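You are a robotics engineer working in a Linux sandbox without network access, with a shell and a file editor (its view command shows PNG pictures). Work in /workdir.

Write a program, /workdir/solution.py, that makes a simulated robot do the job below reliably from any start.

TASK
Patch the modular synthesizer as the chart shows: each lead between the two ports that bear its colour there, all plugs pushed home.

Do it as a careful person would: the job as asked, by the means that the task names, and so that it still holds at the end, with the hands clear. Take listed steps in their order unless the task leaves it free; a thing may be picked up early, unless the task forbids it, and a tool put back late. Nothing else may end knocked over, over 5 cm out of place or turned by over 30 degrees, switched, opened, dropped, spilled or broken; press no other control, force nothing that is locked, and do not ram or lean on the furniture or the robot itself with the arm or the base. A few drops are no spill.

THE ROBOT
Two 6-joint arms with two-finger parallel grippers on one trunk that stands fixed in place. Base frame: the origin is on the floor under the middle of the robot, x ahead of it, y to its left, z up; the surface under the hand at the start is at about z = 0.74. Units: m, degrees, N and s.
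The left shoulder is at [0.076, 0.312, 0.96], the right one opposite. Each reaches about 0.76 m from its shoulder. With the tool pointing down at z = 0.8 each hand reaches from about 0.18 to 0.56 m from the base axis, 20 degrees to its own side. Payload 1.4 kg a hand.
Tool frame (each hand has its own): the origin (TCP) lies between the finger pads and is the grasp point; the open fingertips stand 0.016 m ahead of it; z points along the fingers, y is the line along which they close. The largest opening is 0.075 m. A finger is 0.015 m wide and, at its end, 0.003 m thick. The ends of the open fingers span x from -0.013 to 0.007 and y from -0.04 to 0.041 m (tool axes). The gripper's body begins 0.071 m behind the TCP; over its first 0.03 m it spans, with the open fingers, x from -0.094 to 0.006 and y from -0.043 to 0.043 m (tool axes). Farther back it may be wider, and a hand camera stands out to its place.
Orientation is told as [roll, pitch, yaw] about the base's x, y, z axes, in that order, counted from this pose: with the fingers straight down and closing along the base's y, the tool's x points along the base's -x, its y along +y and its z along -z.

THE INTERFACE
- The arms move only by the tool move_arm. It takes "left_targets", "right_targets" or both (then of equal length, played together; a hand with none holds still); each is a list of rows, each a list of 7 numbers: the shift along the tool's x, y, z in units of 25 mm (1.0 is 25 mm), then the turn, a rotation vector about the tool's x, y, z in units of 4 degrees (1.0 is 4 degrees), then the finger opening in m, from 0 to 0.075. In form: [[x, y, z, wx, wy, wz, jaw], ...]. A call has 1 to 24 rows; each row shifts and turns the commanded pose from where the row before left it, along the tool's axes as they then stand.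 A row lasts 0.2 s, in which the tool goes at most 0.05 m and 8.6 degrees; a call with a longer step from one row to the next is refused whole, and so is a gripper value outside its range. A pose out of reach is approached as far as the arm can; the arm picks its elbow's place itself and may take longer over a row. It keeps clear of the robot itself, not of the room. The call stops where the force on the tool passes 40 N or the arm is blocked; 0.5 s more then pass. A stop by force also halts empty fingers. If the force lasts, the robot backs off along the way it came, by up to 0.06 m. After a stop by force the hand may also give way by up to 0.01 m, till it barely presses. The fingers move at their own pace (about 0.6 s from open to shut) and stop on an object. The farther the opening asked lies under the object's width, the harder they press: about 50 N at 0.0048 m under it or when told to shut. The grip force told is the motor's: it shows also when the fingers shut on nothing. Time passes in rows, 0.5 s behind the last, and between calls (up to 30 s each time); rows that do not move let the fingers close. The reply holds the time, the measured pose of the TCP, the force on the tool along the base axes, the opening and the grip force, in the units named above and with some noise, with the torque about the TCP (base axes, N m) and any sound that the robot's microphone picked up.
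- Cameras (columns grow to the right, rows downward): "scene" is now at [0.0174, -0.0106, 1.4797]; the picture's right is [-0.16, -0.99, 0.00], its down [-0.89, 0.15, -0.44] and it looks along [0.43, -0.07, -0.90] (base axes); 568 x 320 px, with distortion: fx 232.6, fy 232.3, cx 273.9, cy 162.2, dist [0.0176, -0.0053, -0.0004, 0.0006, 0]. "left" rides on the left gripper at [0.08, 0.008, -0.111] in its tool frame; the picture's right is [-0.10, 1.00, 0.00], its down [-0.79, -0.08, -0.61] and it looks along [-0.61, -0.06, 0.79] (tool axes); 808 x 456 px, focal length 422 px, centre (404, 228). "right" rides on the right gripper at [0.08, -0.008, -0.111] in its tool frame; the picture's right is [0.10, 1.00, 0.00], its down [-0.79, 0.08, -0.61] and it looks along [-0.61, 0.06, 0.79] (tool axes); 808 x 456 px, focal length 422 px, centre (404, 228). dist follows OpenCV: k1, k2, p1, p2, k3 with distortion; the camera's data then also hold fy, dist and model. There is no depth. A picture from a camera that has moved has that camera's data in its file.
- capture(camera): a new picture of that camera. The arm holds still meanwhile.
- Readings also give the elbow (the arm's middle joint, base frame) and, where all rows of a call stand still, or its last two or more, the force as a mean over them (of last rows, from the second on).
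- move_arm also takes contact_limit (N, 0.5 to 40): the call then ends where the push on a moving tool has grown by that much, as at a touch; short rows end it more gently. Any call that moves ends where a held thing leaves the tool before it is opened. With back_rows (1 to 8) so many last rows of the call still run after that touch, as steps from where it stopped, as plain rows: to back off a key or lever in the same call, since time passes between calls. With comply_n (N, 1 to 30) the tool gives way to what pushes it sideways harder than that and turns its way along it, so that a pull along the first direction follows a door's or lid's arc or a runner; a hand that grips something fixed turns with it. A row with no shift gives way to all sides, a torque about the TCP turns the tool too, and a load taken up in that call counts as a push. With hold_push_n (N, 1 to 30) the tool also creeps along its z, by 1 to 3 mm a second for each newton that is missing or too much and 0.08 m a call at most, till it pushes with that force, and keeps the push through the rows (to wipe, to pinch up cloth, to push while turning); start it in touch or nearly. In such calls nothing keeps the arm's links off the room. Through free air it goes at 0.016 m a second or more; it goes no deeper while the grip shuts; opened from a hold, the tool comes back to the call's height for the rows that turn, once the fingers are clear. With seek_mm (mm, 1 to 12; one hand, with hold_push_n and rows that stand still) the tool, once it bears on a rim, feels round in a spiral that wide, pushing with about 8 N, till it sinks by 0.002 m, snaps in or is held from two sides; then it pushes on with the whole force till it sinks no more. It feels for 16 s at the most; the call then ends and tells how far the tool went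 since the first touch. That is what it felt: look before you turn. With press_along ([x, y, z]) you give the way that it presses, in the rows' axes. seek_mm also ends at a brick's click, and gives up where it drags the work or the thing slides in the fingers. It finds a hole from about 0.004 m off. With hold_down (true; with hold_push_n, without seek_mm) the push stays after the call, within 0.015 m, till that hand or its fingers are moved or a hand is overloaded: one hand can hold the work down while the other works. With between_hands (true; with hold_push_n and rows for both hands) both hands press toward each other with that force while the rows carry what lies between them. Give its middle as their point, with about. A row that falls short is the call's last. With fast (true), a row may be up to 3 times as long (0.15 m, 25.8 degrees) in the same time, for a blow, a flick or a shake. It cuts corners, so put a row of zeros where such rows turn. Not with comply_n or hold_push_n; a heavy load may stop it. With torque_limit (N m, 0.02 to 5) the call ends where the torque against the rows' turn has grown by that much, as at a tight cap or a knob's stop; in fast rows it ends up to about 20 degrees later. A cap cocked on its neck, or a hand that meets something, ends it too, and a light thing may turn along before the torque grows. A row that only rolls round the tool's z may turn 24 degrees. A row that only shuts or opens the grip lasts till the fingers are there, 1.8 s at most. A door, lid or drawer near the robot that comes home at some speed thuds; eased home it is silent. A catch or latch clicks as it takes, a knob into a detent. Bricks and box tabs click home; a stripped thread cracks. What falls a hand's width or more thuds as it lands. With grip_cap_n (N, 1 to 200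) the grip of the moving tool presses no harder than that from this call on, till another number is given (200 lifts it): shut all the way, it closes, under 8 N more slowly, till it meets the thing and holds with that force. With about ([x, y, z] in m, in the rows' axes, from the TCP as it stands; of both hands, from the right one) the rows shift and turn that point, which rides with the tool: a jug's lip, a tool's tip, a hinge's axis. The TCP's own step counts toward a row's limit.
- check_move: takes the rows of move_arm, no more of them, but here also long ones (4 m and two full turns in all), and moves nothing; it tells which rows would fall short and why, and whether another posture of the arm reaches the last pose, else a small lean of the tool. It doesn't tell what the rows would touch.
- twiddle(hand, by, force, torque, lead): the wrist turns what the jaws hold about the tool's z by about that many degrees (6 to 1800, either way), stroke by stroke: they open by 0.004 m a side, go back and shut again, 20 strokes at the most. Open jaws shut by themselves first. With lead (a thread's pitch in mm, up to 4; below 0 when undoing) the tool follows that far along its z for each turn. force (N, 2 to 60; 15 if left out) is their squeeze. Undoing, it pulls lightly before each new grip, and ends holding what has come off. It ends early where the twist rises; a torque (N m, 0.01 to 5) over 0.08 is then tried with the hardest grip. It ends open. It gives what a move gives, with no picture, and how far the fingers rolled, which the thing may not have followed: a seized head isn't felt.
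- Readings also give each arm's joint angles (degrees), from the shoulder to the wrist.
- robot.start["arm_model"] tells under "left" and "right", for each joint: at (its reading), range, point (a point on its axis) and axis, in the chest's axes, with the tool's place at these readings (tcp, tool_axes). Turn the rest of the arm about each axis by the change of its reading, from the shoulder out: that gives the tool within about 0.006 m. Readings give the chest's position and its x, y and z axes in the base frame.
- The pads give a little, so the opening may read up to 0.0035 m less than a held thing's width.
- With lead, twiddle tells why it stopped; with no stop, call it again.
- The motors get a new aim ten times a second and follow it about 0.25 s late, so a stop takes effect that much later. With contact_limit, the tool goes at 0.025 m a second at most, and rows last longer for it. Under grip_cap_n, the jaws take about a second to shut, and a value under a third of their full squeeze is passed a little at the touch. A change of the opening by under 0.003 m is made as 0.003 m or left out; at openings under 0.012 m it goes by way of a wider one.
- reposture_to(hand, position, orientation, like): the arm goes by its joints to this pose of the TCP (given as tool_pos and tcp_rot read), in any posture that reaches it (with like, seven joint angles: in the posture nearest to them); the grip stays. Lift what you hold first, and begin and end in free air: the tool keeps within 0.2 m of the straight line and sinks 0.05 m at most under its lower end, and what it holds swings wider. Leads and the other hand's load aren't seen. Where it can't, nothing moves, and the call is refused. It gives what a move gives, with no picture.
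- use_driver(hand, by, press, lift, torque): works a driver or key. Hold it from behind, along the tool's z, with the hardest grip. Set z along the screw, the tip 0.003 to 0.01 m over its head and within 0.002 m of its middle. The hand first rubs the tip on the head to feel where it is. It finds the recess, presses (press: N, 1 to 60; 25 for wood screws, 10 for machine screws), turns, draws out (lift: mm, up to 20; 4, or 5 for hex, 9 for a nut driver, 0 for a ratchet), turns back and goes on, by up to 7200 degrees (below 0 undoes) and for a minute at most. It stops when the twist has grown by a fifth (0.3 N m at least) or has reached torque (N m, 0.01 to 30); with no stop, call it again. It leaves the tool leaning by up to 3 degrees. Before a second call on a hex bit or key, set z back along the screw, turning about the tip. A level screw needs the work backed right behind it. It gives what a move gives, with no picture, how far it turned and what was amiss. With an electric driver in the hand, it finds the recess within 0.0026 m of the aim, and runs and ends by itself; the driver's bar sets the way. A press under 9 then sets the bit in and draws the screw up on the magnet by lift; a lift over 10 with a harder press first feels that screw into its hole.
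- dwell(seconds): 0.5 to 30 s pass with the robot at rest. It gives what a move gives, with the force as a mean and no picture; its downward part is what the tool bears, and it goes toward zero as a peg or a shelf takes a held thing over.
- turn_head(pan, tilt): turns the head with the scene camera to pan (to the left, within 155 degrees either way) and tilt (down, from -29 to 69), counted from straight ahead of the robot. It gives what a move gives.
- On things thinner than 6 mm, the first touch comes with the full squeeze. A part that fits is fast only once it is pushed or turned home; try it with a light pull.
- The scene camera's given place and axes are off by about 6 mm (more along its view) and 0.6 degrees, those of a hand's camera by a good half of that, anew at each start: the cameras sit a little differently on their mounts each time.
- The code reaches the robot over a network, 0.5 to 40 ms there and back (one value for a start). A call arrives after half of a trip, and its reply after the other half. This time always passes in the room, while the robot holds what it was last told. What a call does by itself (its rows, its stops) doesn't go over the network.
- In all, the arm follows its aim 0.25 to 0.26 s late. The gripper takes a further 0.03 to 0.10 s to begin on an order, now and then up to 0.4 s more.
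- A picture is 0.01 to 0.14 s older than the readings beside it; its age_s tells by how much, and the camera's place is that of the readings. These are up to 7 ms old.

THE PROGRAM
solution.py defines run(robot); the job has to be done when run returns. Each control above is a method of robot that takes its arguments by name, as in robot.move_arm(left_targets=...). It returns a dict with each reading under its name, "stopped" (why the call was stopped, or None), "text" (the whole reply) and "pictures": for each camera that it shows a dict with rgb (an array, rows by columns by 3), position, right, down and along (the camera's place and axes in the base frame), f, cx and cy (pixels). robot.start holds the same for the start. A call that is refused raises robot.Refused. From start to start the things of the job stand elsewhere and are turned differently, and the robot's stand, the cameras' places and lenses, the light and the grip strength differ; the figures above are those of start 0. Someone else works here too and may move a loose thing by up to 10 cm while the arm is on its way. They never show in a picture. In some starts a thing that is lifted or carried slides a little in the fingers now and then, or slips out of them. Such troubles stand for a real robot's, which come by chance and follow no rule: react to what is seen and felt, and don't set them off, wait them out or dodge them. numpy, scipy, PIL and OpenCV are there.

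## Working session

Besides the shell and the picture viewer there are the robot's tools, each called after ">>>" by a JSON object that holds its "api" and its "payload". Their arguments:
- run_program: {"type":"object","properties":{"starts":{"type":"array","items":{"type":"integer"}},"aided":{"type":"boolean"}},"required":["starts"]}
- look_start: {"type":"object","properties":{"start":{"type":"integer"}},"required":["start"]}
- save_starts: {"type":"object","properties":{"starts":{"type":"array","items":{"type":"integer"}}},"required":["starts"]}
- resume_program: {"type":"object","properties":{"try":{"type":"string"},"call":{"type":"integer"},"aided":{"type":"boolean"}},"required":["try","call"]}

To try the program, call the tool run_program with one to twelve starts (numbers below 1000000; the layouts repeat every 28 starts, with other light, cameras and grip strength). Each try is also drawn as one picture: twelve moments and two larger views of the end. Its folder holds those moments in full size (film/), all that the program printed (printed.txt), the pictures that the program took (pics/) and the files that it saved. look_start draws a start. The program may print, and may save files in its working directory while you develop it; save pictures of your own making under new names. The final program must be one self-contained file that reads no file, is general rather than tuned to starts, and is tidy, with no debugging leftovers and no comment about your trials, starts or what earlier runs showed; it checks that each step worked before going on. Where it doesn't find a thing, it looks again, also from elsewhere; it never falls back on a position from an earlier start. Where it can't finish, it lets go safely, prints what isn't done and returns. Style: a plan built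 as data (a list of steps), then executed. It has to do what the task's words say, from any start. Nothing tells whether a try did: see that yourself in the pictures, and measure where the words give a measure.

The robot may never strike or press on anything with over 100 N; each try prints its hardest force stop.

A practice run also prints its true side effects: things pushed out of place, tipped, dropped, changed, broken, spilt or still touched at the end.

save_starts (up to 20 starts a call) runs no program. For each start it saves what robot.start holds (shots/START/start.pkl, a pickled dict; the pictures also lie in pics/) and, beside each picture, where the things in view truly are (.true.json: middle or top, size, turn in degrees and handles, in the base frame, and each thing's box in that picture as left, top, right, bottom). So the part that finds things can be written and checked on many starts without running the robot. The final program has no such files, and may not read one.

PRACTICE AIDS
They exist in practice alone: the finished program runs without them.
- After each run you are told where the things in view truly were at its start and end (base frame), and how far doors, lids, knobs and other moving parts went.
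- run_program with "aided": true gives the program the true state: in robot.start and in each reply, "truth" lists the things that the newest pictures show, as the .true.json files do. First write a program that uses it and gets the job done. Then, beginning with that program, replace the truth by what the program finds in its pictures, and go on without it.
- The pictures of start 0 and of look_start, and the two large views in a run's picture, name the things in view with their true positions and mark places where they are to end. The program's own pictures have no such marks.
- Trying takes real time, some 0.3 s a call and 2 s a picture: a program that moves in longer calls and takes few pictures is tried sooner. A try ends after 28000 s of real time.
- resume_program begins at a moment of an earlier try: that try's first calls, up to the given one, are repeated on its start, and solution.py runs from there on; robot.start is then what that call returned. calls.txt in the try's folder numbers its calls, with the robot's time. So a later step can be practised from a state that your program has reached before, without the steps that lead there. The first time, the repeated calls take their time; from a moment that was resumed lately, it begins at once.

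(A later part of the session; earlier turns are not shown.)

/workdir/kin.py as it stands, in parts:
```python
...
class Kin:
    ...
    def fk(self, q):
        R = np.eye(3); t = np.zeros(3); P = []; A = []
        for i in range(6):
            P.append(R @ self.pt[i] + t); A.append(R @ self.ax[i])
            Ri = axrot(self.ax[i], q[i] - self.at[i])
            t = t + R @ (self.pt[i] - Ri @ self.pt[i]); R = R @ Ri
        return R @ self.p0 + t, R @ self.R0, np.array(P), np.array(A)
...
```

View /workdir/view/a.png

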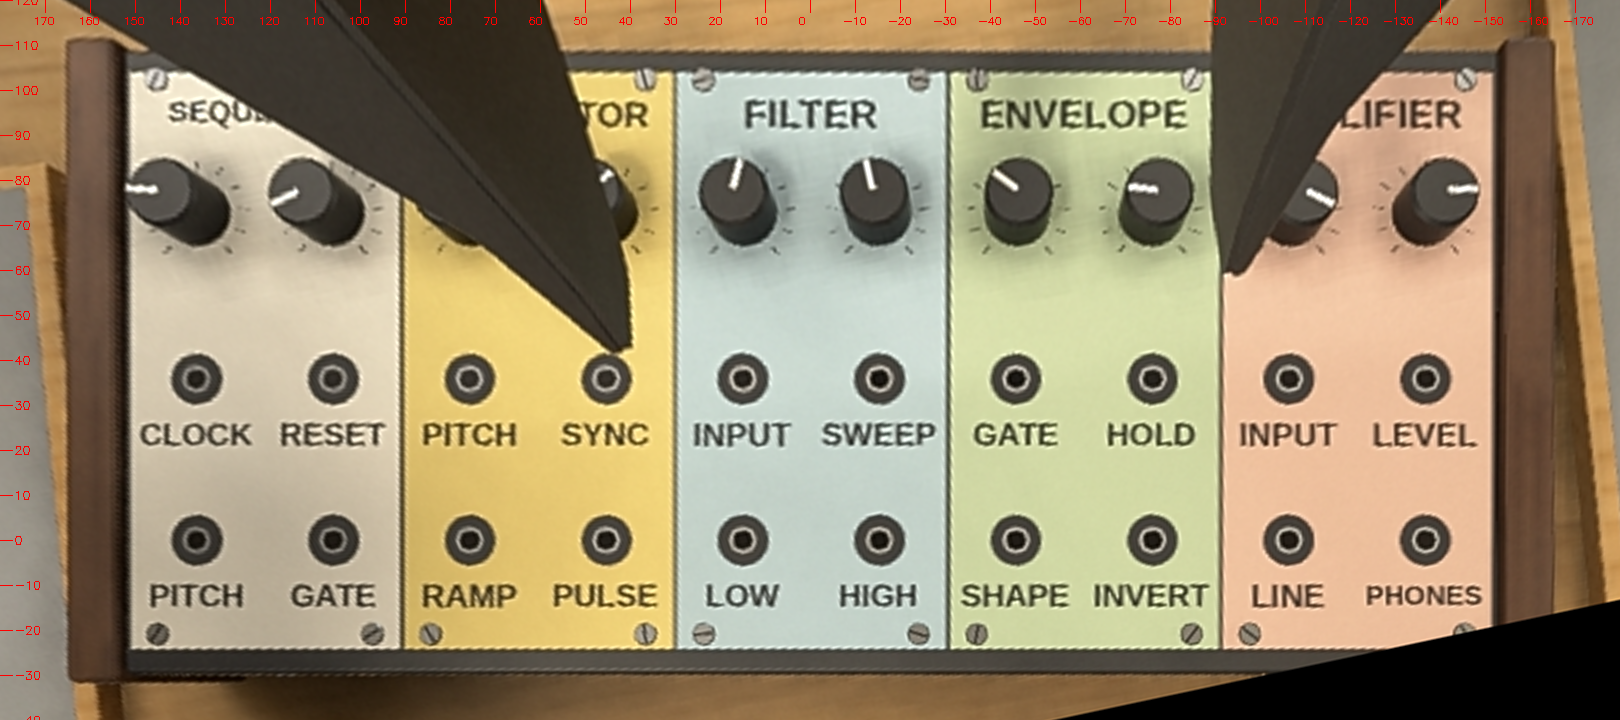

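```bash
cd /workdir; mkdir -p src; cat > src/a_geom.py <<'E'
import numpy as np
import cv2
from scipy.optimize import least_squares
from scipy.spatial.transform import Rotation

cv2.setNumThreads(1)

HANDS = ('left', 'right')
UP = np.array([0.0, 0.0, 1.0])


# ---------------------------------------------------------------- geometry

def unit(v):
    return np.asarray(v, float) / max(np.linalg.norm(v), 1e-12)


def turn(rotvec):
    return cv2.Rodrigues(np.asarray(rotvec, float))[0]


def rotvec(R):
    return Rotation.from_matrix(R).as_rotvec()


def frame(R=None, p=(0, 0, 0)):
    T = np.eye(4)
    T[:3, :3] = np.eye(3) if R is None else R
    T[:3, 3] = p
    return T


def inverse(T):
    return frame(T[:3, :3].T, -T[:3, :3].T @ T[:3, 3])


def apply(T, points):
    return np.asarray(points, float) @ T[:3, :3].T + T[:3, 3]


def nudge(x):
    """The small motion given by a shift and a rotation vector."""
    return frame(turn(x[3:6]), x[:3])


def gap(A, B):
    """Distance (m) and angle (degrees) between two poses."""
    return (np.linalg.norm(A[:3, 3] - B[:3, 3]),
            np.degrees(np.linalg.norm(rotvec(A[:3, :3].T @ B[:3, :3]))))


def tool_axes(roll, pitch, yaw):
    angles = Rotation.from_euler('xyz', [roll, pitch, yaw], degrees=True)
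    return angles.as_matrix() @ np.diag([-1.0, 1.0, -1.0])


def tool_pose(reply, hand):
    return frame(tool_axes(*reply[hand + '_tcp_rot']), reply[hand + '_tool_pos'])


class View:
    """A picture with its camera; pose is the best estimate of where the camera truly was."""

    def __init__(self, picture):
        self.rgb = np.ascontiguousarray(picture['rgb'])
        self.gray = cv2.cvtColor(self.rgb, cv2.COLOR_RGB2GRAY).astype(np.float32)
        axes = np.array([picture['right'], picture['down'], picture['along']]).T
        self.told = frame(Rotation.from_matrix(axes).as_matrix(), picture['position'])
        self.pose = self.told.copy()
        self.f = np.array([picture['f'], picture.get('fy', picture['f'])], float)
        self.c = np.array([picture['cx'], picture['cy']], float) - 0.5
        self.dist = np.array(picture['dist'], float) if 'dist' in picture else None
        self.size = np.array(self.gray.shape[::-1])

    def pixels(self, local):
        """Pixels of points given in the camera's frame."""
        xy = local[..., :2] / np.maximum(local[..., 2:], 1e-3)
        if self.dist is not None:
            k1, k2, p1, p2, k3 = self.dist
            xy = np.clip(xy, -2, 2)
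            x, y = xy[..., 0], xy[..., 1]
            r2 = x * x + y * y
            k = 1 + r2 * (k1 + r2 * (k2 + r2 * k3))
            xy = np.stack([x * k + 2 * p1 * x * y + p2 * (r2 + 2 * x * x),
                           y * k + p1 * (r2 + 2 * y * y) + 2 * p2 * x * y], -1)
        return xy * self.f + self.c

    def project(self, points):
        return self.pixels(apply(inverse(self.pose), points))

    def inside(self, uv, margin=0):
        return np.all((uv >= margin) & (uv <= self.size - 1 - margin), -1)

    def rays(self, uv):
        xy = (np.asarray(uv, float) - self.c) / self.f
        return np.concatenate([xy, np.ones_like(xy[..., :1])], -1) @ self.pose[:3, :3].T

    def on_level(self, uv, z):
        rays = self.rays(uv)
        return self.pose[:3, 3] + rays * (z - self.pose[2, 3]) / rays[..., 2:]


def sample(image, uv):
    """Bilinear values of an image at pixel places of any shape."""
    flat = np.asarray(uv, np.float32).reshape(-1, 2)
    n = len(flat)
    grid = np.zeros((-(-n // 1024) * 1024, 2), np.float32)
    grid[:n] = flat
    out = cv2.remap(image, grid.reshape(-1, 1024, 2), None, cv2.INTER_LINEAR, borderMode=cv2.BORDER_REPLICATE)
    return out.reshape((-1,) + image.shape[2:])[:n].reshape(np.shape(uv)[:-1] + image.shape[2:])


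class Sheet:
    """A raster on a plane: rows run along the plane's x, columns along its y."""

    def __init__(self, x0, x1, y0, y1, pitch):
        self.origin, self.pitch = np.array([x0, y0]), pitch
        x, y = np.meshgrid(np.arange(x0, x1, pitch), np.arange(y0, y1, pitch), indexing='ij')
        self.points = np.stack([x, y, 0 * x], -1).astype(np.float32)

    def index(self, xy):
        return np.round((np.asarray(xy)[..., :2] - self.origin) / self.pitch).astype(int)

    def place(self, index):
        return self.origin + np.asarray(index) * self.pitch

    def draw(self, view, image, plane_in_camera):
        """The image as it falls on the plane, and where it does."""
        local = apply(plane_in_camera, self.points)
        uv = view.pixels(local).astype(np.float32)
        seen = view.inside(uv) & (local[..., 2] > 0.02)
        return cv2.remap(image, uv, None, cv2.INTER_LINEAR, borderMode=cv2.BORDER_REPLICATE), seen
E
cat > src/b_panel.py <<'E'


# ---------------------------------------------------------------- the synthesizer's panel
# Panel frame: the origin is in the middle of the front row of ports, x to the back, y to the left.

TABLE_Z = 0.74
PANEL_Z = TABLE_Z + 0.048
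PORT_PITCH, ROW_PITCH = 0.0304, 0.036
PORTS = {(row, col): np.array([row * ROW_PITCH, (4.5 - col) * PORT_PITCH, 0.0])
         for row in range(2) for col in range(10)}
MODULE_TINTS = np.array([(215, 208, 190), (235, 208, 110), (190, 208, 208), (200, 215, 155), (235, 190, 160)])


def panel_sketch(points):
    """The rough look of the synthesizer from above, at points of the panel frame."""
    x, y = points[..., 0], points[..., 1]
    rgb = np.empty(x.shape + (3,), np.float32)
    rgb[:] = (70, 55, 45)
    face = (x > -0.024) & (x < 0.104) & (abs(y) < 5 * PORT_PITCH)
    rgb[face] = MODULE_TINTS[np.clip((2.5 - y / (2 * PORT_PITCH)).astype(int), 0, 4)][face]
    across = y % PORT_PITCH - PORT_PITCH / 2
    for row, radius in ((0, 0.0057), (ROW_PITCH, 0.0057), (0.075, 0.009)):
        rgb[face & (np.hypot(x - row, across) < radius)] = 55
    return rgb


def opponent(rgb):
    """Log brightness and two colour differences, which a colour cast only shifts."""
    r, g, b = np.moveaxis(np.log(rgb.astype(np.float32) + 12), -1, 0)
    return np.stack([(r + g + b) / 3, 3 * (r - g), 1.5 * (g - b)], -1)


def find_panel_roughly(view):
    """The best match of the sketch in a picture: (score, panel pose)."""
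    sheet = Sheet(0.10, 0.65, -0.42, 0.42, 0.003)
    rgb, _ = sheet.draw(view, view.rgb, inverse(view.pose) @ frame(p=(0, 0, PANEL_Z)))
    look = cv2.GaussianBlur(opponent(rgb), (0, 0), 1.0)
    stamp = Sheet(-0.029, 0.109, -0.162, 0.162, sheet.pitch)
    sketch = cv2.GaussianBlur(opponent(panel_sketch(stamp.points)), (0, 0), 1.0)
    best = (-1.0, None)
    for yaw in np.radians(np.arange(-45, 46, 3)):
        spin = frame(turn(UP * yaw), (0.37, 0, 0)) @ frame(p=(-0.37, 0, 0))
        cells = (apply(spin, sheet.points)[..., :2] - sheet.origin) / sheet.pitch
        turned = cv2.remap(look, cells[..., ::-1].astype(np.float32), None, cv2.INTER_LINEAR,
                           borderMode=cv2.BORDER_REPLICATE)
        _, score, _, (col, row) = cv2.minMaxLoc(cv2.matchTemplate(turned, sketch, cv2.TM_CCOEFF_NORMED))
        if score > best[0]:
            best = (score, spin @ frame(p=(*(sheet.place((row, col)) - stamp.origin), PANEL_Z)))
    return best


def peak(scores):
    """The highest score of a map and its place to a fraction of a cell; no score on the map's rim."""
    _, top, _, (col, row) = cv2.minMaxLoc(scores)
    if not (0 < row < scores.shape[0] - 1 and 0 < col < scores.shape[1] - 1):
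        return 0.0, np.zeros(2)
    lines = scores[row - 1:row + 2, col], scores[row, col - 1:col + 2]
    return top, np.array([row, col]) + [(a - c) / min(2 * (a - 2 * b + c), -1e-6) for a, b, c in lines]


def fit_plane_pose(view, guess, points, uv):
    """The plane's pose in the camera from its points and their pixels, and which of them agree."""
    def misses(x, keep=slice(None)):
        return view.pixels(apply(guess @ nudge(x), points[keep])) - uv[keep]

    def solve(keep):
        return least_squares(lambda x: np.r_[misses(x, keep).ravel(), x[:3] * 30, x[3:] * 6], np.zeros(6),
                             loss='soft_l1', f_scale=0.4, x_scale=[0.01] * 3 + [0.05] * 3).x

    keep = np.linalg.norm(misses(solve(slice(None))), axis=1) < 2.0
    if keep.sum() >= 4:
        x = solve(keep)
        return guess @ nudge(x), np.linalg.norm(misses(x), axis=1) < 1.2
    return guess, keep


class Panel:
    """Follows the panel in the hand cameras' pictures, by its ports and by the print learnt from a clear view."""

    def __init__(self):
        self.sheet = Sheet(-0.055, 0.130, -0.185, 0.185, 0.0005)
        ring = np.min([np.hypot(*np.moveaxis(self.sheet.points[..., :2] - p[:2], -1, 0)) for p in PORTS.values()], 0)
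        self.face = cv2.GaussianBlur(np.where(ring < 0.0057, 60, 200).astype(np.float32), (0, 0), 1.2)
        self.marks = [(p[:2], (0.008, 0.008)) for p in PORTS.values()]
        self.learnt = False

    def learn(self, view, in_camera):
        self.face = self.sheet.draw(view, view.gray, in_camera)[0]
        self.marks += [(p[:2] - (0.0125, 0), (0.005, 0.013)) for p in PORTS.values()]
        self.marks += [(np.array([0.095, p[1]]), (0.005, 0.012)) for p in PORTS.values() if p[0] == 0]
        self.marks += [(np.array([-0.022, k * 2 * PORT_PITCH + PORT_PITCH]), (0.005, 0.011)) for k in range(-2, 2)]
        self.learnt = True

    def match(self, view, in_camera, reach):
        """Marks found within reach of where they are expected: their places and their shifts on the plane."""
        gray, seen = self.sheet.draw(view, view.gray, in_camera)
        margin = int(reach / self.sheet.pitch)
        places, shifts = [], []
        for centre, half in self.marks:
            (r0, c0), (r1, c1) = self.sheet.index(centre - half), self.sheet.index(centre + half) + 1
            if not seen[r0:r1, c0:c1].all():
                continue
            window = gray[r0 - margin:r1 + margin, c0 - margin:c1 + margin]
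            score, at = peak(cv2.matchTemplate(window, self.face[r0:r1, c0:c1], cv2.TM_CCOEFF_NORMED))
            if score > (0.7 if self.learnt else 0.55):
                places.append([*centre, 0])
                shifts.append([*((at - margin) * self.sheet.pitch), 0])
        return np.array(places).reshape(-1, 3), np.array(shifts).reshape(-1, 3)

    def locate(self, view, guess, reaches=(0.014, 0.003)):
        """The panel's pose in the camera and the marks that bear it out, or None."""
        for reach in reaches:
            places, shifts = self.match(view, guess, reach)
            if len(places) < 7:
                return None
            apart = np.linalg.norm(shifts[:, None] - shifts[None], axis=2)
            alike = apart < 0.002 + 0.08 * np.linalg.norm(places[:, None] - places[None], axis=2)
            keep = alike.mean(1) > 0.6 * alike.mean(1).max()
            places, shifts = places[keep], shifts[keep]
            guess, agree = fit_plane_pose(view, guess, places, view.pixels(apply(guess, places + shifts)))
            if agree.sum() < 7:
                return None
        return guess, places[agree]
E
cat > t4.py <<'E'
import pickle,time,sys
for f in ['a_geom','b_panel']: exec(open(f'src/{f}.py').read())
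for s in range(3):
    start,log=pickle.load(open(f'runs/006_start{s}/log.pkl','rb'))
    t=time.time(); sc,P=find_panel_roughly(View(log[0][2])); print(sc,P[:3,3],np.degrees(rotvec(P[:3,:3])),time.time()-t)
    pan=Panel(); out=[]
    for c,rd,pic in log[1:]:
        if c=='scene': continue
        v=View(pic); t=time.time()
        sc,Q=find_panel_roughly(v) if not pan.learnt else (0,P)
        got=pan.locate(v,inverse(v.pose)@Q,(0.014,0.006,0.003))
        if got is None and pan.learnt:
            for d in [(.02,0),(-.02,0),(0,.02),(0,-.02)]:
                got=pan.locate(v,inverse(v.pose)@frame(p=(*d,0))@Q,(0.014,0.006,0.003))
                if got is not None: break
        if got is None: print(c,'none',end='; '); continue
        if not pan.learnt: pan.learn(v,got[0]); print('rough',sc)
        W=v.told@got[0]
        print(c[0],len(got[1]),np.round((W[:3,3]-P[:3,3])*1000).astype(int),np.degrees(rotvec(W[:3,:3]@P[:3,:3].T)).round(1),end='; ') if s==0 else None
        out.append((c,rd,v.told,got[0],got[1]))
    print(time.time()-t)
    pickle.dump((start,P,out),open(f'cal{s}.pkl','wb'))
E
python3 t4.py
```

```text
0.9125229120254517 [ 0.32959195 -0.00178599  0.788     ] [ 0.  0. -6.] 0.555410623550415
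rough 0.8522935509681702
r 20 [-13  10   0] [ 2.1  2.1 -0.4]; r 23 [-10  11  -1] [2.3 1.9 1.2]; r 20 [-11  11  -2] [2.3 2.3 0.5]; r 23 [-15  10  -5] [ 1.9  2.7 -0. ]; r 11 [-12 -14   6] [3.  1.2 0.5]; r 45 [-13  11   1] [2.4 2.  0. ]; r 23 [-10  10   1] [2.3 1.8 0.6]; r 27 [-14  13   0] [2.2 2.2 0.6]; r 42 [-10  11   2] [ 2.6  2.  -0.3]; r 16 [-12   9  -2] [ 2.3  2.3 -0.2]; r 44 [-8  7  1] [ 2.3  1.8 -0.2]; r 22 [-11  11  -2] [2.5 2.3 0.7]; r 19 [-10   7  -1] [ 2.2  2.5 -0.2]; r 47 [-12   9  -1] [ 2.3  2.  -0.2]; r 48 [-11   9   2] [ 2.4  2.  -0.2]; r 49 [-10   8   3] [ 2.3  2.  -0.8]; r 12 [-12 -16   4] [3.  1.7 0.2]; r 43 [-13  12   1] [ 2.3  2.  -0. ]; r 26 [-13   9  -3] [1.9 2.4 0.2]; r 24 [-11   7   0] [ 2.4  2.3 -0.6]; r 22 [-11   9  -3] [2.1 2.2 0.2]; r 49 [-9 10  3] [2.5 1.6 0.2]; r 51 [-12   6  -1] [ 1.8  2.1 -0.5]; r 10 [-3  9 10] [ 2.5  0.4 -0.5]; right none; right none; right none; r 9 [-1  9 11] [ 2.6  0.3 -0.8]; l 51 [ -6 -11   5] [-2.6 -1.8  0.9]; l 32 [-5 -8  7] [-3.  -2.4  1. ]; l 22 [-3 -5  7] [-2.3 -2.9  0.8]; left none; l 8 [-6 16  1] [-3.7 -1.8  0.9]; l 26 [-4 -7  3] [-2.4 -2.6  0.8]; l 21 [ 2 -4 14] [-2.1 -2.9  1.1]; l 8 [-3 16  6] [-4.4 -2.9  0.6]; l 21 [-3 -7 12] [-2.7 -2.7  0.8]; l 44 [-13 -12   3] [-2.9 -1.8  0.7]; l 40 [-12 -10   5] [-2.8 -2.   0.6]; l 19 [ -9 -10   8] [-3.5 -1.6  0.4]; l 45 [-7 -2  1] [-1.2 -2.6  1. ]; l 30 [-2 -9  9] [-2.5 -2.6  0.8]; l 20 [-10 -15   7] [-4.3 -1.2  0.8]; l 21 [ -5 -12   2] [-3.4 -2.1  1. ]; l 17 [-2 -3  4] [-1.9 -2.8  0.8]; l 17 [ -6 -11  12] [-3.8 -1.9  0.9]; l 27 [ 2 -9  7] [-2.6 -2.5  0.9]; l 38 [-11 -11   6] [-2.4 -2.1  0.7]; l 29 [0 1 1] [-1.1 -2.9  1. ]; l 32 [ -8 -11   6] [-2.3 -2.   0.7]; l 19 [ -6 -10   8] [-3.2 -1.8  0.4]; l 16 [-5  8 -9] [ 0.4 -2.7  0.6]; l 38 [-2  6 -4] [ 0.  -3.2  0.6]; left none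; left none; l 16 [-3  8 -8] [ 0.3 -2.8  0.8]; l 17 [ 3 -8  7] [-1.9 -2.6  0.7]; left none; left none; 0.21306514739990234
0.9042768478393555 [ 0.36601822 -0.05686955  0.788     ] [ 0.  0. -3.] 0.4161820411682129
rough 0.7463493943214417
right none; right none; right none; right none; right none; right none; right none; right none; left none; left none; left none; left none; left none; left none; 0.22585797309875488
0.8633821606636047 [ 0.34373032 -0.03947029  0.788     ] [ 0.  0. -6.] 0.43436431884765625
rough 0.7692645788192749
right none; right none; right none; right none; right none; right none; left none; left none; left none; left none; left none; left none; left none; left none; left none; 0.2029862403869629
```

```bash
cd /workdir; cat > t5.py <<'E'
import pickle,time,sys
for f in ['a_geom','b_panel']: exec(open(f'src/{f}.py').read())
from kin import Kin
np.set_printoptions(suppress=True,precision=2,linewidth=200)
for s in range(3):
  start,P,out=pickle.load(open(f'cal{s}.pkl','rb'))
  for hand in HANDS:
    K=Kin(start,hand)
    D=[o for o in out if o[0]==hand and len(o[4])>=15]
    def chain(q):
        p,R,Pj,A=K.fk(q); return frame(R,p),Pj,A
    qs=[]
    for o in D:
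        q=np.radians(o[1][hand+'_joint angles'])[K.use]; T=tool_pose(o[1],hand)
        F=chain(q)[0]
        qs.append((q,inverse(F)@o[2],gap(F,T)))
    print(s,hand,len(D),'fk vs read',np.max([g[2] for g in qs],0)*[1000,1], 'mount', (inverse(tool_pose(D[0][1],hand))@D[0][2])[:3,3]*1000)
    def tau(q):
        T,Pj,A=chain(q)
        masses=[(1.0,(Pj[1]+Pj[2])/2,2),(1.0,(Pj[2]+Pj[3])/2,3),(0.45,Pj[3],3),(0.4,Pj[4],4),(0.9,apply(T,[-.04,0,-.1]),6)]
        return np.array([sum(m*np.cross(c-Pj[i],[0,0,-9.8])@A[i] for m,c,n in masses if n>i) for i in range(6)])
    taus=[tau(g[0]) for g in qs]
    for name,mask in [('off',range(0,9)),('off+mount',range(15)),('+sag',range(21)),('+sag+lash',range(27)),('+base',list(range(21))+list(range(27,33)))]:
        mask=list(mask)
        def res(y,full=False):
            x=np.zeros(33); x[mask]=y
            Pn=P@frame(turn(UP*x[2]),(x[0],x[1],0)); r=[]
            for o,(q,M,_),t in zip(D,qs,taus):
                C=nudge(x[27:33])@chain(q+x[3:9]+x[15:21]*t+x[21:27]*np.tanh(t/0.1))[0]@M@nudge(x[9:15])
                Ct=Pn@inverse(o[3])
                tcp=[0,0,0.137]
                r.append(np.r_[(apply(C,tcp)-apply(Ct,tcp))*1000,np.degrees(rotvec(C[:3,:3]@Ct[:3,:3].T))*2])
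            if full: return np.array(r),x
            return np.r_[np.ravel(r),x[:2]/.02,x[2]/.05,x[3:9]/.04,x[9:12]/.003,x[12:15]/.006,x[15:21]/.01,x[21:27]/.01,x[27:30]/.003,x[30:33]/.01]
        r,x=res(least_squares(res,np.zeros(len(mask)),loss='soft_l1').x,True)
        print('  ',name,'rms',np.sqrt(np.median(r**2,0))*1.48*[1,1,1,.5,.5,.5],'pan',x[:2]*1000,np.degrees(x[2]).round(2),'off',np.degrees(x[3:9]),'mnt',x[9:12]*1000,np.degrees(x[12:15]),'sag',np.degrees(x[15:21]) if len(mask)>15 else '','lash',np.degrees(x[21:27]) if 21 in mask else '')
E
python3 t5.py
```

```text
0 left 24 fk vs read [0.75 0.14] mount [  80.83    7.46 -111.5 ]
   off rms [3.06 1.65 2.36 0.55 0.26 0.23] pan [-19.75   2.23] 0.73 off [0.28 0.33 0.09 2.96 0.35 0.24] mnt [0. 0. 0.] [0. 0. 0.] sag  lash 
   off+mount rms [1.06 1.02 1.49 0.43 0.36 0.16] pan [-19.99   2.75] 0.79 off [-0.18  0.23  1.08  2.18  0.42 -0.21] mnt [-1.97  4.99 -0.18] [ 0.02 -0.11 -0.02] sag  lash 
   +sag rms [0.73 0.95 1.23 0.39 0.32 0.17] pan [-21.25   3.65] 0.73 off [-0.17 -1.11 -0.15  2.1   0.42 -0.24] mnt [-1.59  4.49  0.15] [ 0.04 -0.18 -0.06] sag [0.   0.12 0.29 0.27 0.56 0.01] lash 
   +sag+lash rms [0.65 0.98 1.25 0.33 0.36 0.16] pan [-21.26   3.81] 0.75 off [-0.2  -1.14 -0.11  2.18  0.38 -0.25] mnt [-1.61  4.13  0.5 ] [ 0.01 -0.17 -0.06] sag [-0.    0.12  0.27  0.34  0.1   0.01] lash [-0.   -0.06 -0.01  0.01  0.21  0.12]
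   +base rms [0.35 0.65 0.38 0.14 0.09 0.16] pan [-41.56  -4.58] 0.98 off [-0.6   0.27  1.23  2.53 -0.44 -0.29] mnt [-0.74  4.9  -0.39] [ 0.04 -0.29 -0.15] sag [-0.    0.05 -0.04  0.43  0.56  0.01] lash 
0 right 21 fk vs read [0.86 0.13] mount [  80.35   -7.37 -110.93]
   off rms [1.17 1.08 0.6  0.26 0.16 0.17] pan [-2.6  -2.65] -0.07 off [ 0.07 -0.48  0.39  0.24  3.03 -0.1 ] mnt [0. 0. 0.] [0. 0. 0.] sag  lash 
   off+mount rms [0.81 0.37 0.34 0.16 0.13 0.16] pan [-3.47 -1.4 ] -0.23 off [ 0.03 -0.03  0.7  -0.63  3.04  0.  ] mnt [ 1.74  2.45 -4.11] [ 0.17 -0.02 -0.07] sag  lash 
   +sag rms [0.46 0.56 0.43 0.16 0.13 0.16] pan [-2.77 -0.71] -0.11 off [ 0.01  0.19 -1.07 -0.5   3.01 -0.13] mnt [ 1.82  1.92 -3.24] [ 0.21 -0.04 -0.09] sag [ 0.   -0.02  0.25  0.36  0.41  0.01] lash 
   +sag+lash rms [0.53 0.46 0.43 0.12 0.13 0.14] pan [-2.9  -1.17] -0.19 off [ 0.   -0.05 -0.62 -0.56  3.03 -0.07] mnt [ 1.76  1.59 -2.95] [ 0.29 -0.02 -0.08] sag [ 0.   -0.    0.19  0.24 -0.    0.01] lash [ 0.   -0.   -0.04  0.16  0.23  0.09]
   +base rms [0.38 0.41 0.21 0.11 0.12 0.2 ] pan [-11.42  -0.27] -0.55 off [-0.3   0.24 -0.31 -0.4   2.59  0.05] mnt [ 1.36  1.99 -2.81] [ 0.24  0.01 -0.04] sag [ 0.   -0.01  0.12  0.42  0.52  0.01] lash 
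1 left 22 fk vs read [0.64 0.14] mount [  80.54    7.9  -111.58]
   off rms [1.64 1.33 0.76 0.14 0.14 0.18] pan [-0.36  1.05] -0.26 off [-0.37 -0.12  0.71 -1.43  1.09  3.44] mnt [0. 0. 0.] [0. 0. 0.] sag  lash 
   off+mount rms [0.68 0.72 0.65 0.16 0.14 0.17] pan [-1.11  1.52] -0.46 off [-0.29  0.19  0.24 -1.24  1.06  3.31] mnt [-0.29 -2.16 -2.07] [-0.11 -0.02 -0.06] sag  lash 
   +sag rms [0.59 0.66 0.63 0.2  0.16 0.18] pan [-1.81  2.04] -0.49 off [-0.29 -0.45 -0.18 -1.29  1.02  3.28] mnt [-0.1  -2.45 -1.83] [-0.1  -0.02 -0.06] sag [ 0.    0.05  0.11  0.27  0.31 -0.  ] lash 
   +sag+lash rms [0.54 0.68 0.67 0.17 0.16 0.18] pan [-1.94  2.14] -0.48 off [-0.29 -0.52 -0.08 -1.3   0.99  3.28] mnt [-0.1  -2.66 -1.61] [-0.1  -0.01 -0.06] sag [ 0.    0.06  0.09  0.29 -0.06 -0.  ] lash [ 0.   -0.03 -0.    0.06  0.18 -0.01]
   +base rms [0.35 0.58 0.31 0.1  0.09 0.16] pan [-12.63  -0.15] 0.01 off [-0.8   0.25  0.18 -1.21  0.53  3.39] mnt [ 0.42 -2.3  -2.3 ] [-0.14 -0.09 -0.15] sag [-0.    0.02  0.04  0.21  0.45  0.  ] lash 
1 right 15 fk vs read [0.64 0.13] mount [  80.4    -7.89 -110.85]
   off rms [0.91 2.06 0.98 0.33 0.16 0.17] pan [9.59 6.73] -0.86 off [ 0.3   0.1  -0.52 -4.37  0.24  2.75] mnt [0. 0. 0.] [0. 0. 0.] sag  lash 
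   off+mount rms [0.41 0.65 0.65 0.29 0.16 0.18] pan [9.08 7.16] -0.67 off [ 0.49  0.19  0.31 -4.88  0.06  2.68] mnt [-0.42  3.5  -1.44] [-0.51 -0.11 -0.02] sag  lash 
   +sag rms [0.56 0.82 0.51 0.28 0.14 0.19] pan [8.9  7.01] -0.55 off [ 0.43 -0.56 -1.65 -4.95  0.04  2.51] mnt [-0.03  3.36 -1.01] [-0.43 -0.09 -0.02] sag [-0.    0.06  0.39  0.21  0.09  0.01] lash 
   +sag+lash rms [0.7  0.83 0.57 0.27 0.2  0.19] pan [8.83 6.8 ] -0.53 off [ 0.42 -0.68 -1.35 -4.96  0.04  2.48] mnt [-0.13  3.03 -0.72] [-0.35 -0.1  -0.02] sag [0.   0.06 0.35 0.03 0.01 0.01] lash [-0.   -0.04 -0.07  0.11  0.13  0.08]
   +base rms [0.85 0.51 0.14 0.07 0.13 0.21] pan [-3.86  7.95] -0.95 off [-0.07  0.13 -0.15 -5.05 -0.55  2.48] mnt [-0.71  3.48  0.2 ] [-0.24 -0.06  0.02] sag [0.   0.04 0.11 0.31 0.21 0.01] lash 
2 left 20 fk vs read [0.81 0.12] mount [  80.41    7.58 -111.7 ]
   off rms [1.59 1.57 1.3  0.17 0.26 0.19] pan [21.35 -9.14] 0.46 off [ 0.87  0.31  0.45 -3.54  2.36 -2.68] mnt [0. 0. 0.] [0. 0. 0.] sag  lash 
   off+mount rms [0.5  0.59 0.45 0.17 0.15 0.17] pan [ 22.86 -11.4 ] 0.52 off [ 0.74  0.36 -0.37 -2.74  2.23 -2.67] mnt [-1.4  -1.1   3.86] [0.02 0.14 0.23] sag  lash 
   +sag rms [0.62 0.46 0.5  0.11 0.17 0.16] pan [ 21.93 -10.92] 0.54 off [ 0.77 -0.21 -0.09 -2.79  2.21 -2.62] mnt [-1.35 -1.33  4.1 ] [0.01 0.14 0.24] sag [-0.    0.04 -0.01  0.19  0.42  0.  ] lash 
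   +sag+lash rms [0.61 0.56 0.41 0.08 0.18 0.14] pan [ 21.63 -10.79] 0.56 off [ 0.78 -0.33  0.11 -2.89  2.19 -2.6 ] mnt [-1.37 -1.48  4.27] [0.   0.14 0.24] sag [ 0.    0.05 -0.03  0.16  0.08  0.  ] lash [-0.   -0.02  0.01  0.17  0.15  0.02]
   +base rms [0.45 0.49 0.22 0.13 0.09 0.18] pan [  9.79 -10.55] 0.86 off [ 0.58 -0.06  0.27 -2.49  1.89 -2.41] mnt [-0.88 -0.75  3.29] [0.01 0.07 0.14] sag [ 0.    0.04 -0.07  0.14  0.59  0.  ] lash 
2 right 15 fk vs read [0.67 0.14] mount [  81.18   -7.62 -111.17]
   off rms [0.91 1.4  0.79 0.26 0.27 0.18] pan [ 5.03 11.54] 5.05 off [ 4.3  -0.07 -0.27 -2.63  0.76  3.85] mnt [0. 0. 0.] [0. 0. 0.] sag  lash 
   off+mount rms [0.71 0.81 0.5  0.38 0.12 0.18] pan [ 3.98 11.08] 5.14 off [ 4.34  0.4  -0.19 -2.97  0.82  3.76] mnt [ 0.21  0.29 -3.56] [-0.28  0.06  0.1 ] sag  lash 
   +sag rms [0.7  0.97 0.31 0.36 0.17 0.18] pan [ 2.4  11.76] 5.42 off [ 4.59 -0.07 -1.27 -3.02  0.84  3.73] mnt [ 0.24  0.44 -3.46] [-0.26  0.08  0.12] sag [-0.    0.04  0.23 -0.08  0.19  0.01] lash 
   +sag+lash rms [0.57 1.03 0.29 0.36 0.21 0.17] pan [ 2.35 10.87] 5.34 off [ 4.53 -0.34 -0.86 -3.1   0.89  3.76] mnt [ 0.18  0.12 -3.45] [-0.16  0.09  0.13] sag [ 0.    0.05  0.19 -0.12  0.03  0.01] lash [-0.   -0.02 -0.05  0.07  0.22  0.05]
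   +base rms [0.63 0.78 0.27 0.1  0.09 0.23] pan [-7.85 11.24] 5.09 off [ 4.19  0.04  0.25 -3.06  0.4   3.85] mnt [-0.55  0.1  -1.47] [-0.15  0.11  0.18] sag [-0.    0.03 -0.    0.07  0.28  0.  ] lash 
```

```bash
cd /workdir; cat > t6.py <<'E'
import pickle,time,sys
for f in ['a_geom','b_panel']: exec(open(f'src/{f}.py').read())
from kin import Kin
np.set_printoptions(suppress=True,precision=2,linewidth=220)
for s in range(3):
  start,P,out=pickle.load(open(f'cal{s}.pkl','rb'))
  Ks={h:Kin(start,h) for h in HANDS}
  D=[o for o in out if len(o[4])>=15]
  def chain(K,q):
      p,R,Pj,A=K.fk(q); return frame(R,p),Pj,A
  def tau(K,q):
      T,Pj,A=chain(K,q)
      masses=[(1.0,(Pj[1]+Pj[2])/2,2),(1.0,(Pj[2]+Pj[3])/2,3),(0.45,Pj[3],3),(0.4,Pj[4],4),(0.9,apply(T,[-.04,0,-.1]),6)]
      return np.array([sum(m*np.cross(c-Pj[i],[0,0,-9.8])@A[i] for m,c,n in masses if n>i) for i in range(6)])
  pre=[]
  for o in D:
      K=Ks[o[0]]; q=np.radians(o[1][o[0]+'_joint angles'])[K.use]
      pre.append((K,q,inverse(chain(K,q)[0])@o[2],tau(K,q),HANDS.index(o[0])))
  # x: 0-2 panel xy yaw, 3 z, 4-5 tilt, 6 scale, 7-12 sag, per arm 20: off6 mount6 base6 f1
  sig=np.r_[.02,.02,.05,.005,.02,.02,.01,[.01]*6,np.tile(np.r_[[.01]*3,[.05]*3,[.003]*3,[.006]*3,[.003]*3,[.01]*3,.01],2)]
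  arm=lambda r:[13+19*h+i for h in (0,1) for i in r]
  basic=[0,1,2]+arm(range(12))
  for name,mask in [('basic',basic),('sag',basic+list(range(7,13))),('sag z scale',basic+list(range(7,13))+[3,6]),('sag z scale tilt',basic+list(range(3,13))),('sag z scale f',basic+list(range(7,13))+[3,6]+arm([18])),('sag base',basic+list(range(7,13))+arm(range(12,18)))]:
      def res(y,full=False):
          x=np.zeros(len(sig)); x[mask]=y*sig[mask]
          Pn=P@frame(turn([x[4],x[5],x[2]]),(x[0],x[1],x[3])); r=[]
          for o,(K,q,M,t,h) in zip(D,pre):
              a=x[13+19*h:]
              C=frame(p=K.pt[0])@nudge(a[12:18])@frame(p=-K.pt[0])@chain(K,q+a[:6]+x[7:13]*t)[0]@M@nudge(a[6:12])
              pts=o[4][::3]
              seen=apply(o[3],pts); pred=apply(inverse(C)@Pn,pts*(1+x[6]))*[1+a[18],1+a[18],1]
              r.append(((seen[:,:2]/seen[:,2:]-pred[:,:2]/pred[:,2:])*seen[:,2:]*1000).ravel())
          r=np.concatenate(r)
          if full: return r,x
          return np.r_[r,y]
      r,x=res(least_squares(res,np.zeros(len(mask)),loss='soft_l1',max_nfev=15).x,True)
      print(s,name,'rms %.2f'%np.std(r),'pan',x[[0,1,3]]*1000,np.degrees(x[[4,5,2]]),'sc %.4f'%x[6],'sag',np.degrees(x[7:13]))
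      if name in('sag base','sag z scale f','sag z scale tilt'):
        for h in (0,1): a=x[13+19*h:]; print('     off',np.degrees(a[:6]),'mnt',a[6:9]*1000,np.degrees(a[9:12]),'base',a[12:15]*1000,np.degrees(a[15:18]),'f %.4f'%a[18])
E
python3 t6.py
```

```text
0 basic rms 0.78 pan [-21.08   7.15   0.  ] [0.   0.   1.88] sc 0.0000 sag [0. 0. 0. 0. 0. 0.]
0 sag rms 0.73 pan [-22.21   7.19   0.  ] [0.  0.  1.9] sc 0.0000 sag [0.   0.06 0.09 0.24 1.14 0.07]
0 sag z scale rms 0.73 pan [-21.11   7.01  -2.43] [0.   0.   1.93] sc 0.0033 sag [-0.    0.05  0.11  0.37  1.32  0.07]
0 sag z scale tilt rms 0.63 pan [-20.99   6.11  -3.01] [-0.53  1.27  1.7 ] sc 0.0013 sag [-0.    0.02  0.01  0.25  0.73  0.11]
     off [-1.18  0.57  1.32  2.13 -0.53 -0.26] mnt [-0.66  5.48 -0.64] [ 0.18 -0.26 -0.14] base [0. 0. 0.] [0. 0. 0.] f 0.0000
     off [ 2.32  0.34  0.78 -0.51  2.4   0.39] mnt [ 1.73  3.99 -5.16] [ 0.33 -0.12 -0.14] base [0. 0. 0.] [0. 0. 0.] f 0.0000
0 sag z scale f rms 0.72 pan [-21.     6.99  -3.02] [0.   0.   1.93] sc 0.0035 sag [-0.    0.04  0.11  0.38  1.42  0.07]
     off [-1.26 -0.23  1.08  2.14 -0.5  -0.23] mnt [-1.44  4.61 -0.94] [ 0.15 -0.07 -0.  ] base [0. 0. 0.] [0. 0. 0.] f 0.0041
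     off [ 2.43 -0.73  0.85 -1.    2.5   0.28] mnt [ 2.07  2.27 -2.71] [ 0.32 -0.14 -0.17] base [0. 0. 0.] [0. 0. 0.] f -0.0057
0 sag base rms 0.62 pan [-17.17   4.08   0.  ] [0.   0.   1.05] sc 0.0000 sag [-0.    0.02  0.03  0.31  0.83  0.1 ]
     off [-0.26  1.17  1.12  2.   -0.5  -0.22] mnt [-0.82  6.17 -0.35] [ 0.33 -0.23 -0.11] base [ 3.03 -0.27 -1.33] [ 0.07 -1.82  0.26] f 0.0000
     off [ 0.78 -0.3   0.55 -0.31  2.43  0.3 ] mnt [ 1.82  2.78 -4.82] [ 0.18 -0.12 -0.16] base [-2.35  0.15 -2.62] [-0.03 -0.45  0.78] f 0.0000
1 basic rms 0.86 pan [2.49 9.21 0.  ] [0.   0.   0.48] sc 0.0000 sag [0. 0. 0. 0. 0. 0.]
1 sag rms 0.73 pan [ 1.44 10.58  0.  ] [0.   0.   0.61] sc 0.0000 sag [0.   0.12 0.06 0.57 0.71 0.05]
1 sag z scale rms 0.66 pan [-1.73 10.84  0.42] [0.   0.   0.62] sc -0.0094 sag [0.   0.14 0.12 0.35 0.86 0.05]
1 sag z scale tilt rms 0.61 pan [-0.88 11.46 -2.72] [0.14 1.3  0.73] sc -0.0090 sag [-0.    0.11  0.07  0.35  0.83  0.03]
     off [-1.47 -0.6   0.71 -1.4   0.55  3.4 ] mnt [ 1.08  0.69 -2.27] [ 0.19 -0.15 -0.25] base [0. 0. 0.] [0. 0. 0.] f 0.0000
     off [ 1.38 -0.37  0.1  -4.75 -0.74  2.42] mnt [-0.42  4.41 -0.67] [-0.28 -0.2  -0.08] base [0. 0. 0.] [0. 0. 0.] f 0.0000
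1 sag z scale f rms 0.66 pan [-1.77 10.8   0.85] [0.   0.   0.61] sc -0.0096 sag [-0.    0.14  0.12  0.34  0.76  0.05]
     off [-1.35 -1.73  0.96 -1.57  0.54  3.33] mnt [ 1.09  0.06 -1.32] [ 0.06 -0.14 -0.24] base [0. 0. 0.] [0. 0. 0.] f -0.0033
     off [ 1.43 -1.21  0.02 -4.52 -0.71  2.45] mnt [ 0.18  4.03 -2.38] [-0.47 -0.32 -0.17] base [0. 0. 0.] [0. 0. 0.] f 0.0038
1 sag base rms 0.57 pan [2.56 7.6  0.  ] [0.  0.  0.1] sc 0.0000 sag [ 0.    0.05 -0.    0.35  0.5   0.04]
     off [-0.4   0.16  0.63 -1.5   0.52  3.39] mnt [ 1.11 -0.61 -3.31] [ 0.06 -0.17 -0.29] base [ 2.4   2.71 -1.77] [ 0.09 -1.01  0.4 ] f 0.0000
     off [ 0.47 -0.01  0.12 -4.73 -0.77  2.46] mnt [-0.22  3.14 -1.45] [-0.37 -0.22 -0.09] base [-2.54 -3.12  0.56] [-0.4  -0.58  0.47] f 0.0000
2 basic rms 4.22 pan [23.61 -8.61  0.  ] [0.   0.   0.92] sc 0.0000 sag [0. 0. 0. 0. 0. 0.]
2 sag rms 4.18 pan [19.69 -7.23  0.  ] [0.   0.   1.16] sc 0.0000 sag [ 0.    0.05 -0.06 -0.12  0.96  0.06]
2 sag z scale rms 4.16 pan [21.62 -7.1  -1.54] [0.   0.   1.12] sc 0.0081 sag [ 0.    0.04 -0.1   0.06  1.17  0.07]
2 sag z scale tilt rms 4.08 pan [21.11 -5.87 -4.76] [0.35 1.24 1.38] sc 0.0086 sag [ 0.    0.03 -0.14  0.1   1.49  0.05]
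     off [ 0.17  0.57  0.45 -2.13  1.83 -2.41] mnt [-0.21 -1.7   2.09] [-0.15  0.04  0.01] base [0. 0. 0.] [0. 0. 0.] f 0.0000
     off [ 0.68 -0.02  1.27 -3.74  0.44  4.1 ] mnt [-1.42  3.21 -2.99] [0.79 0.17 0.26] base [0. 0. 0.] [0. 0. 0.] f 0.0000
2 sag z scale f rms 4.12 pan [21.46 -7.03 -0.22] [0.  0.  1.1] sc 0.0070 sag [ 0.    0.04 -0.15  0.04  0.93  0.08]
     off [ 0.25 -0.14  0.65 -2.19  1.88 -2.67] mnt [-0.14 -2.24  5.27] [-0.38 -0.01 -0.03] base [0. 0. 0.] [0. 0. 0.] f -0.0151
     off [ 0.53 -0.18  0.79 -3.02  0.48  4.15] mnt [ -0.4    4.1  -10.05] [0.71 0.04 0.1 ] base [0. 0. 0.] [0. 0. 0.] f 0.0219
2 sag base rms 4.12 pan [21.84 -7.38  0.  ] [0.   0.   1.29] sc 0.0000 sag [-0.    0.06 -0.07  0.04  1.68  0.05]
     off [ 0.15  0.13  0.53 -2.24  1.8  -2.35] mnt [-0.25 -0.86  2.93] [-0.06  0.06  0.03] base [-0.   -1.69 -5.31] [-0.49 -1.34 -0.16] f 0.0000
     off [ 0.21 -0.48  1.1  -3.6   0.29  3.98] mnt [-1.13  2.97 -2.69] [0.66 0.1  0.17] base [-0.31  1.99  1.19] [-0.53 -0.79  0.2 ] f 0.0000
```

```bash
cd /workdir; cat > t7.py <<'E'
import pickle,time,sys
for f in ['a_geom','b_panel']: exec(open(f'src/{f}.py').read())
np.set_printoptions(suppress=True,precision=2,linewidth=220)
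rows=[]
for hand in HANDS:
  ims=[];Ms=[]
  for s in range(28):
    st=pickle.load(open(f'shots/{s}/start.pkl','rb')); v=View(st['pictures'][hand])
    M=inverse(tool_pose(st,hand))@v.told; Ms.append(np.r_[M[:3,3]*1000,np.degrees(rotvec(M[:3,:3])),v.f,v.c,st[hand+'_gripper_width']*1000])
    if s<10:
      uv=v.pixels(apply(inverse(M),[[.007,-.0385,.016],[.007,.0385,.016]]))
      cs=[]
      for u in uv:
        u0=np.round(u).astype(int); c=cv2.resize(v.rgb[u0[1]-25:u0[1]+35,u0[0]-25:u0[0]+25,::-1],None,fx=3,fy=3,interpolation=cv2.INTER_CUBIC); cv2.circle(c,(76,76),2,(0,0,255),-1); cs.append(c)
      ims.append(np.vstack(cs))
  print(np.mean(Ms,0),np.std(Ms,0)); rows.append(np.hstack(ims))
cv2.imwrite('view/a.png',np.vstack(rows))
E
python3 t7.py
```

```text
[  80.36    7.76 -111.58  -28.44  -31.34   91.77  422.    422.    403.5   227.5    75.  ] [0.36 0.41 0.17 0.07 0.06 0.05 0.   0.   0.   0.   0.07]
[  80.49   -7.8  -111.04  -30.56  -27.7    81.11  422.    422.    403.5   227.5    75.  ] [0.31 0.29 0.11 0.06 0.05 0.05 0.   0.   0.   0.   0.07]
```

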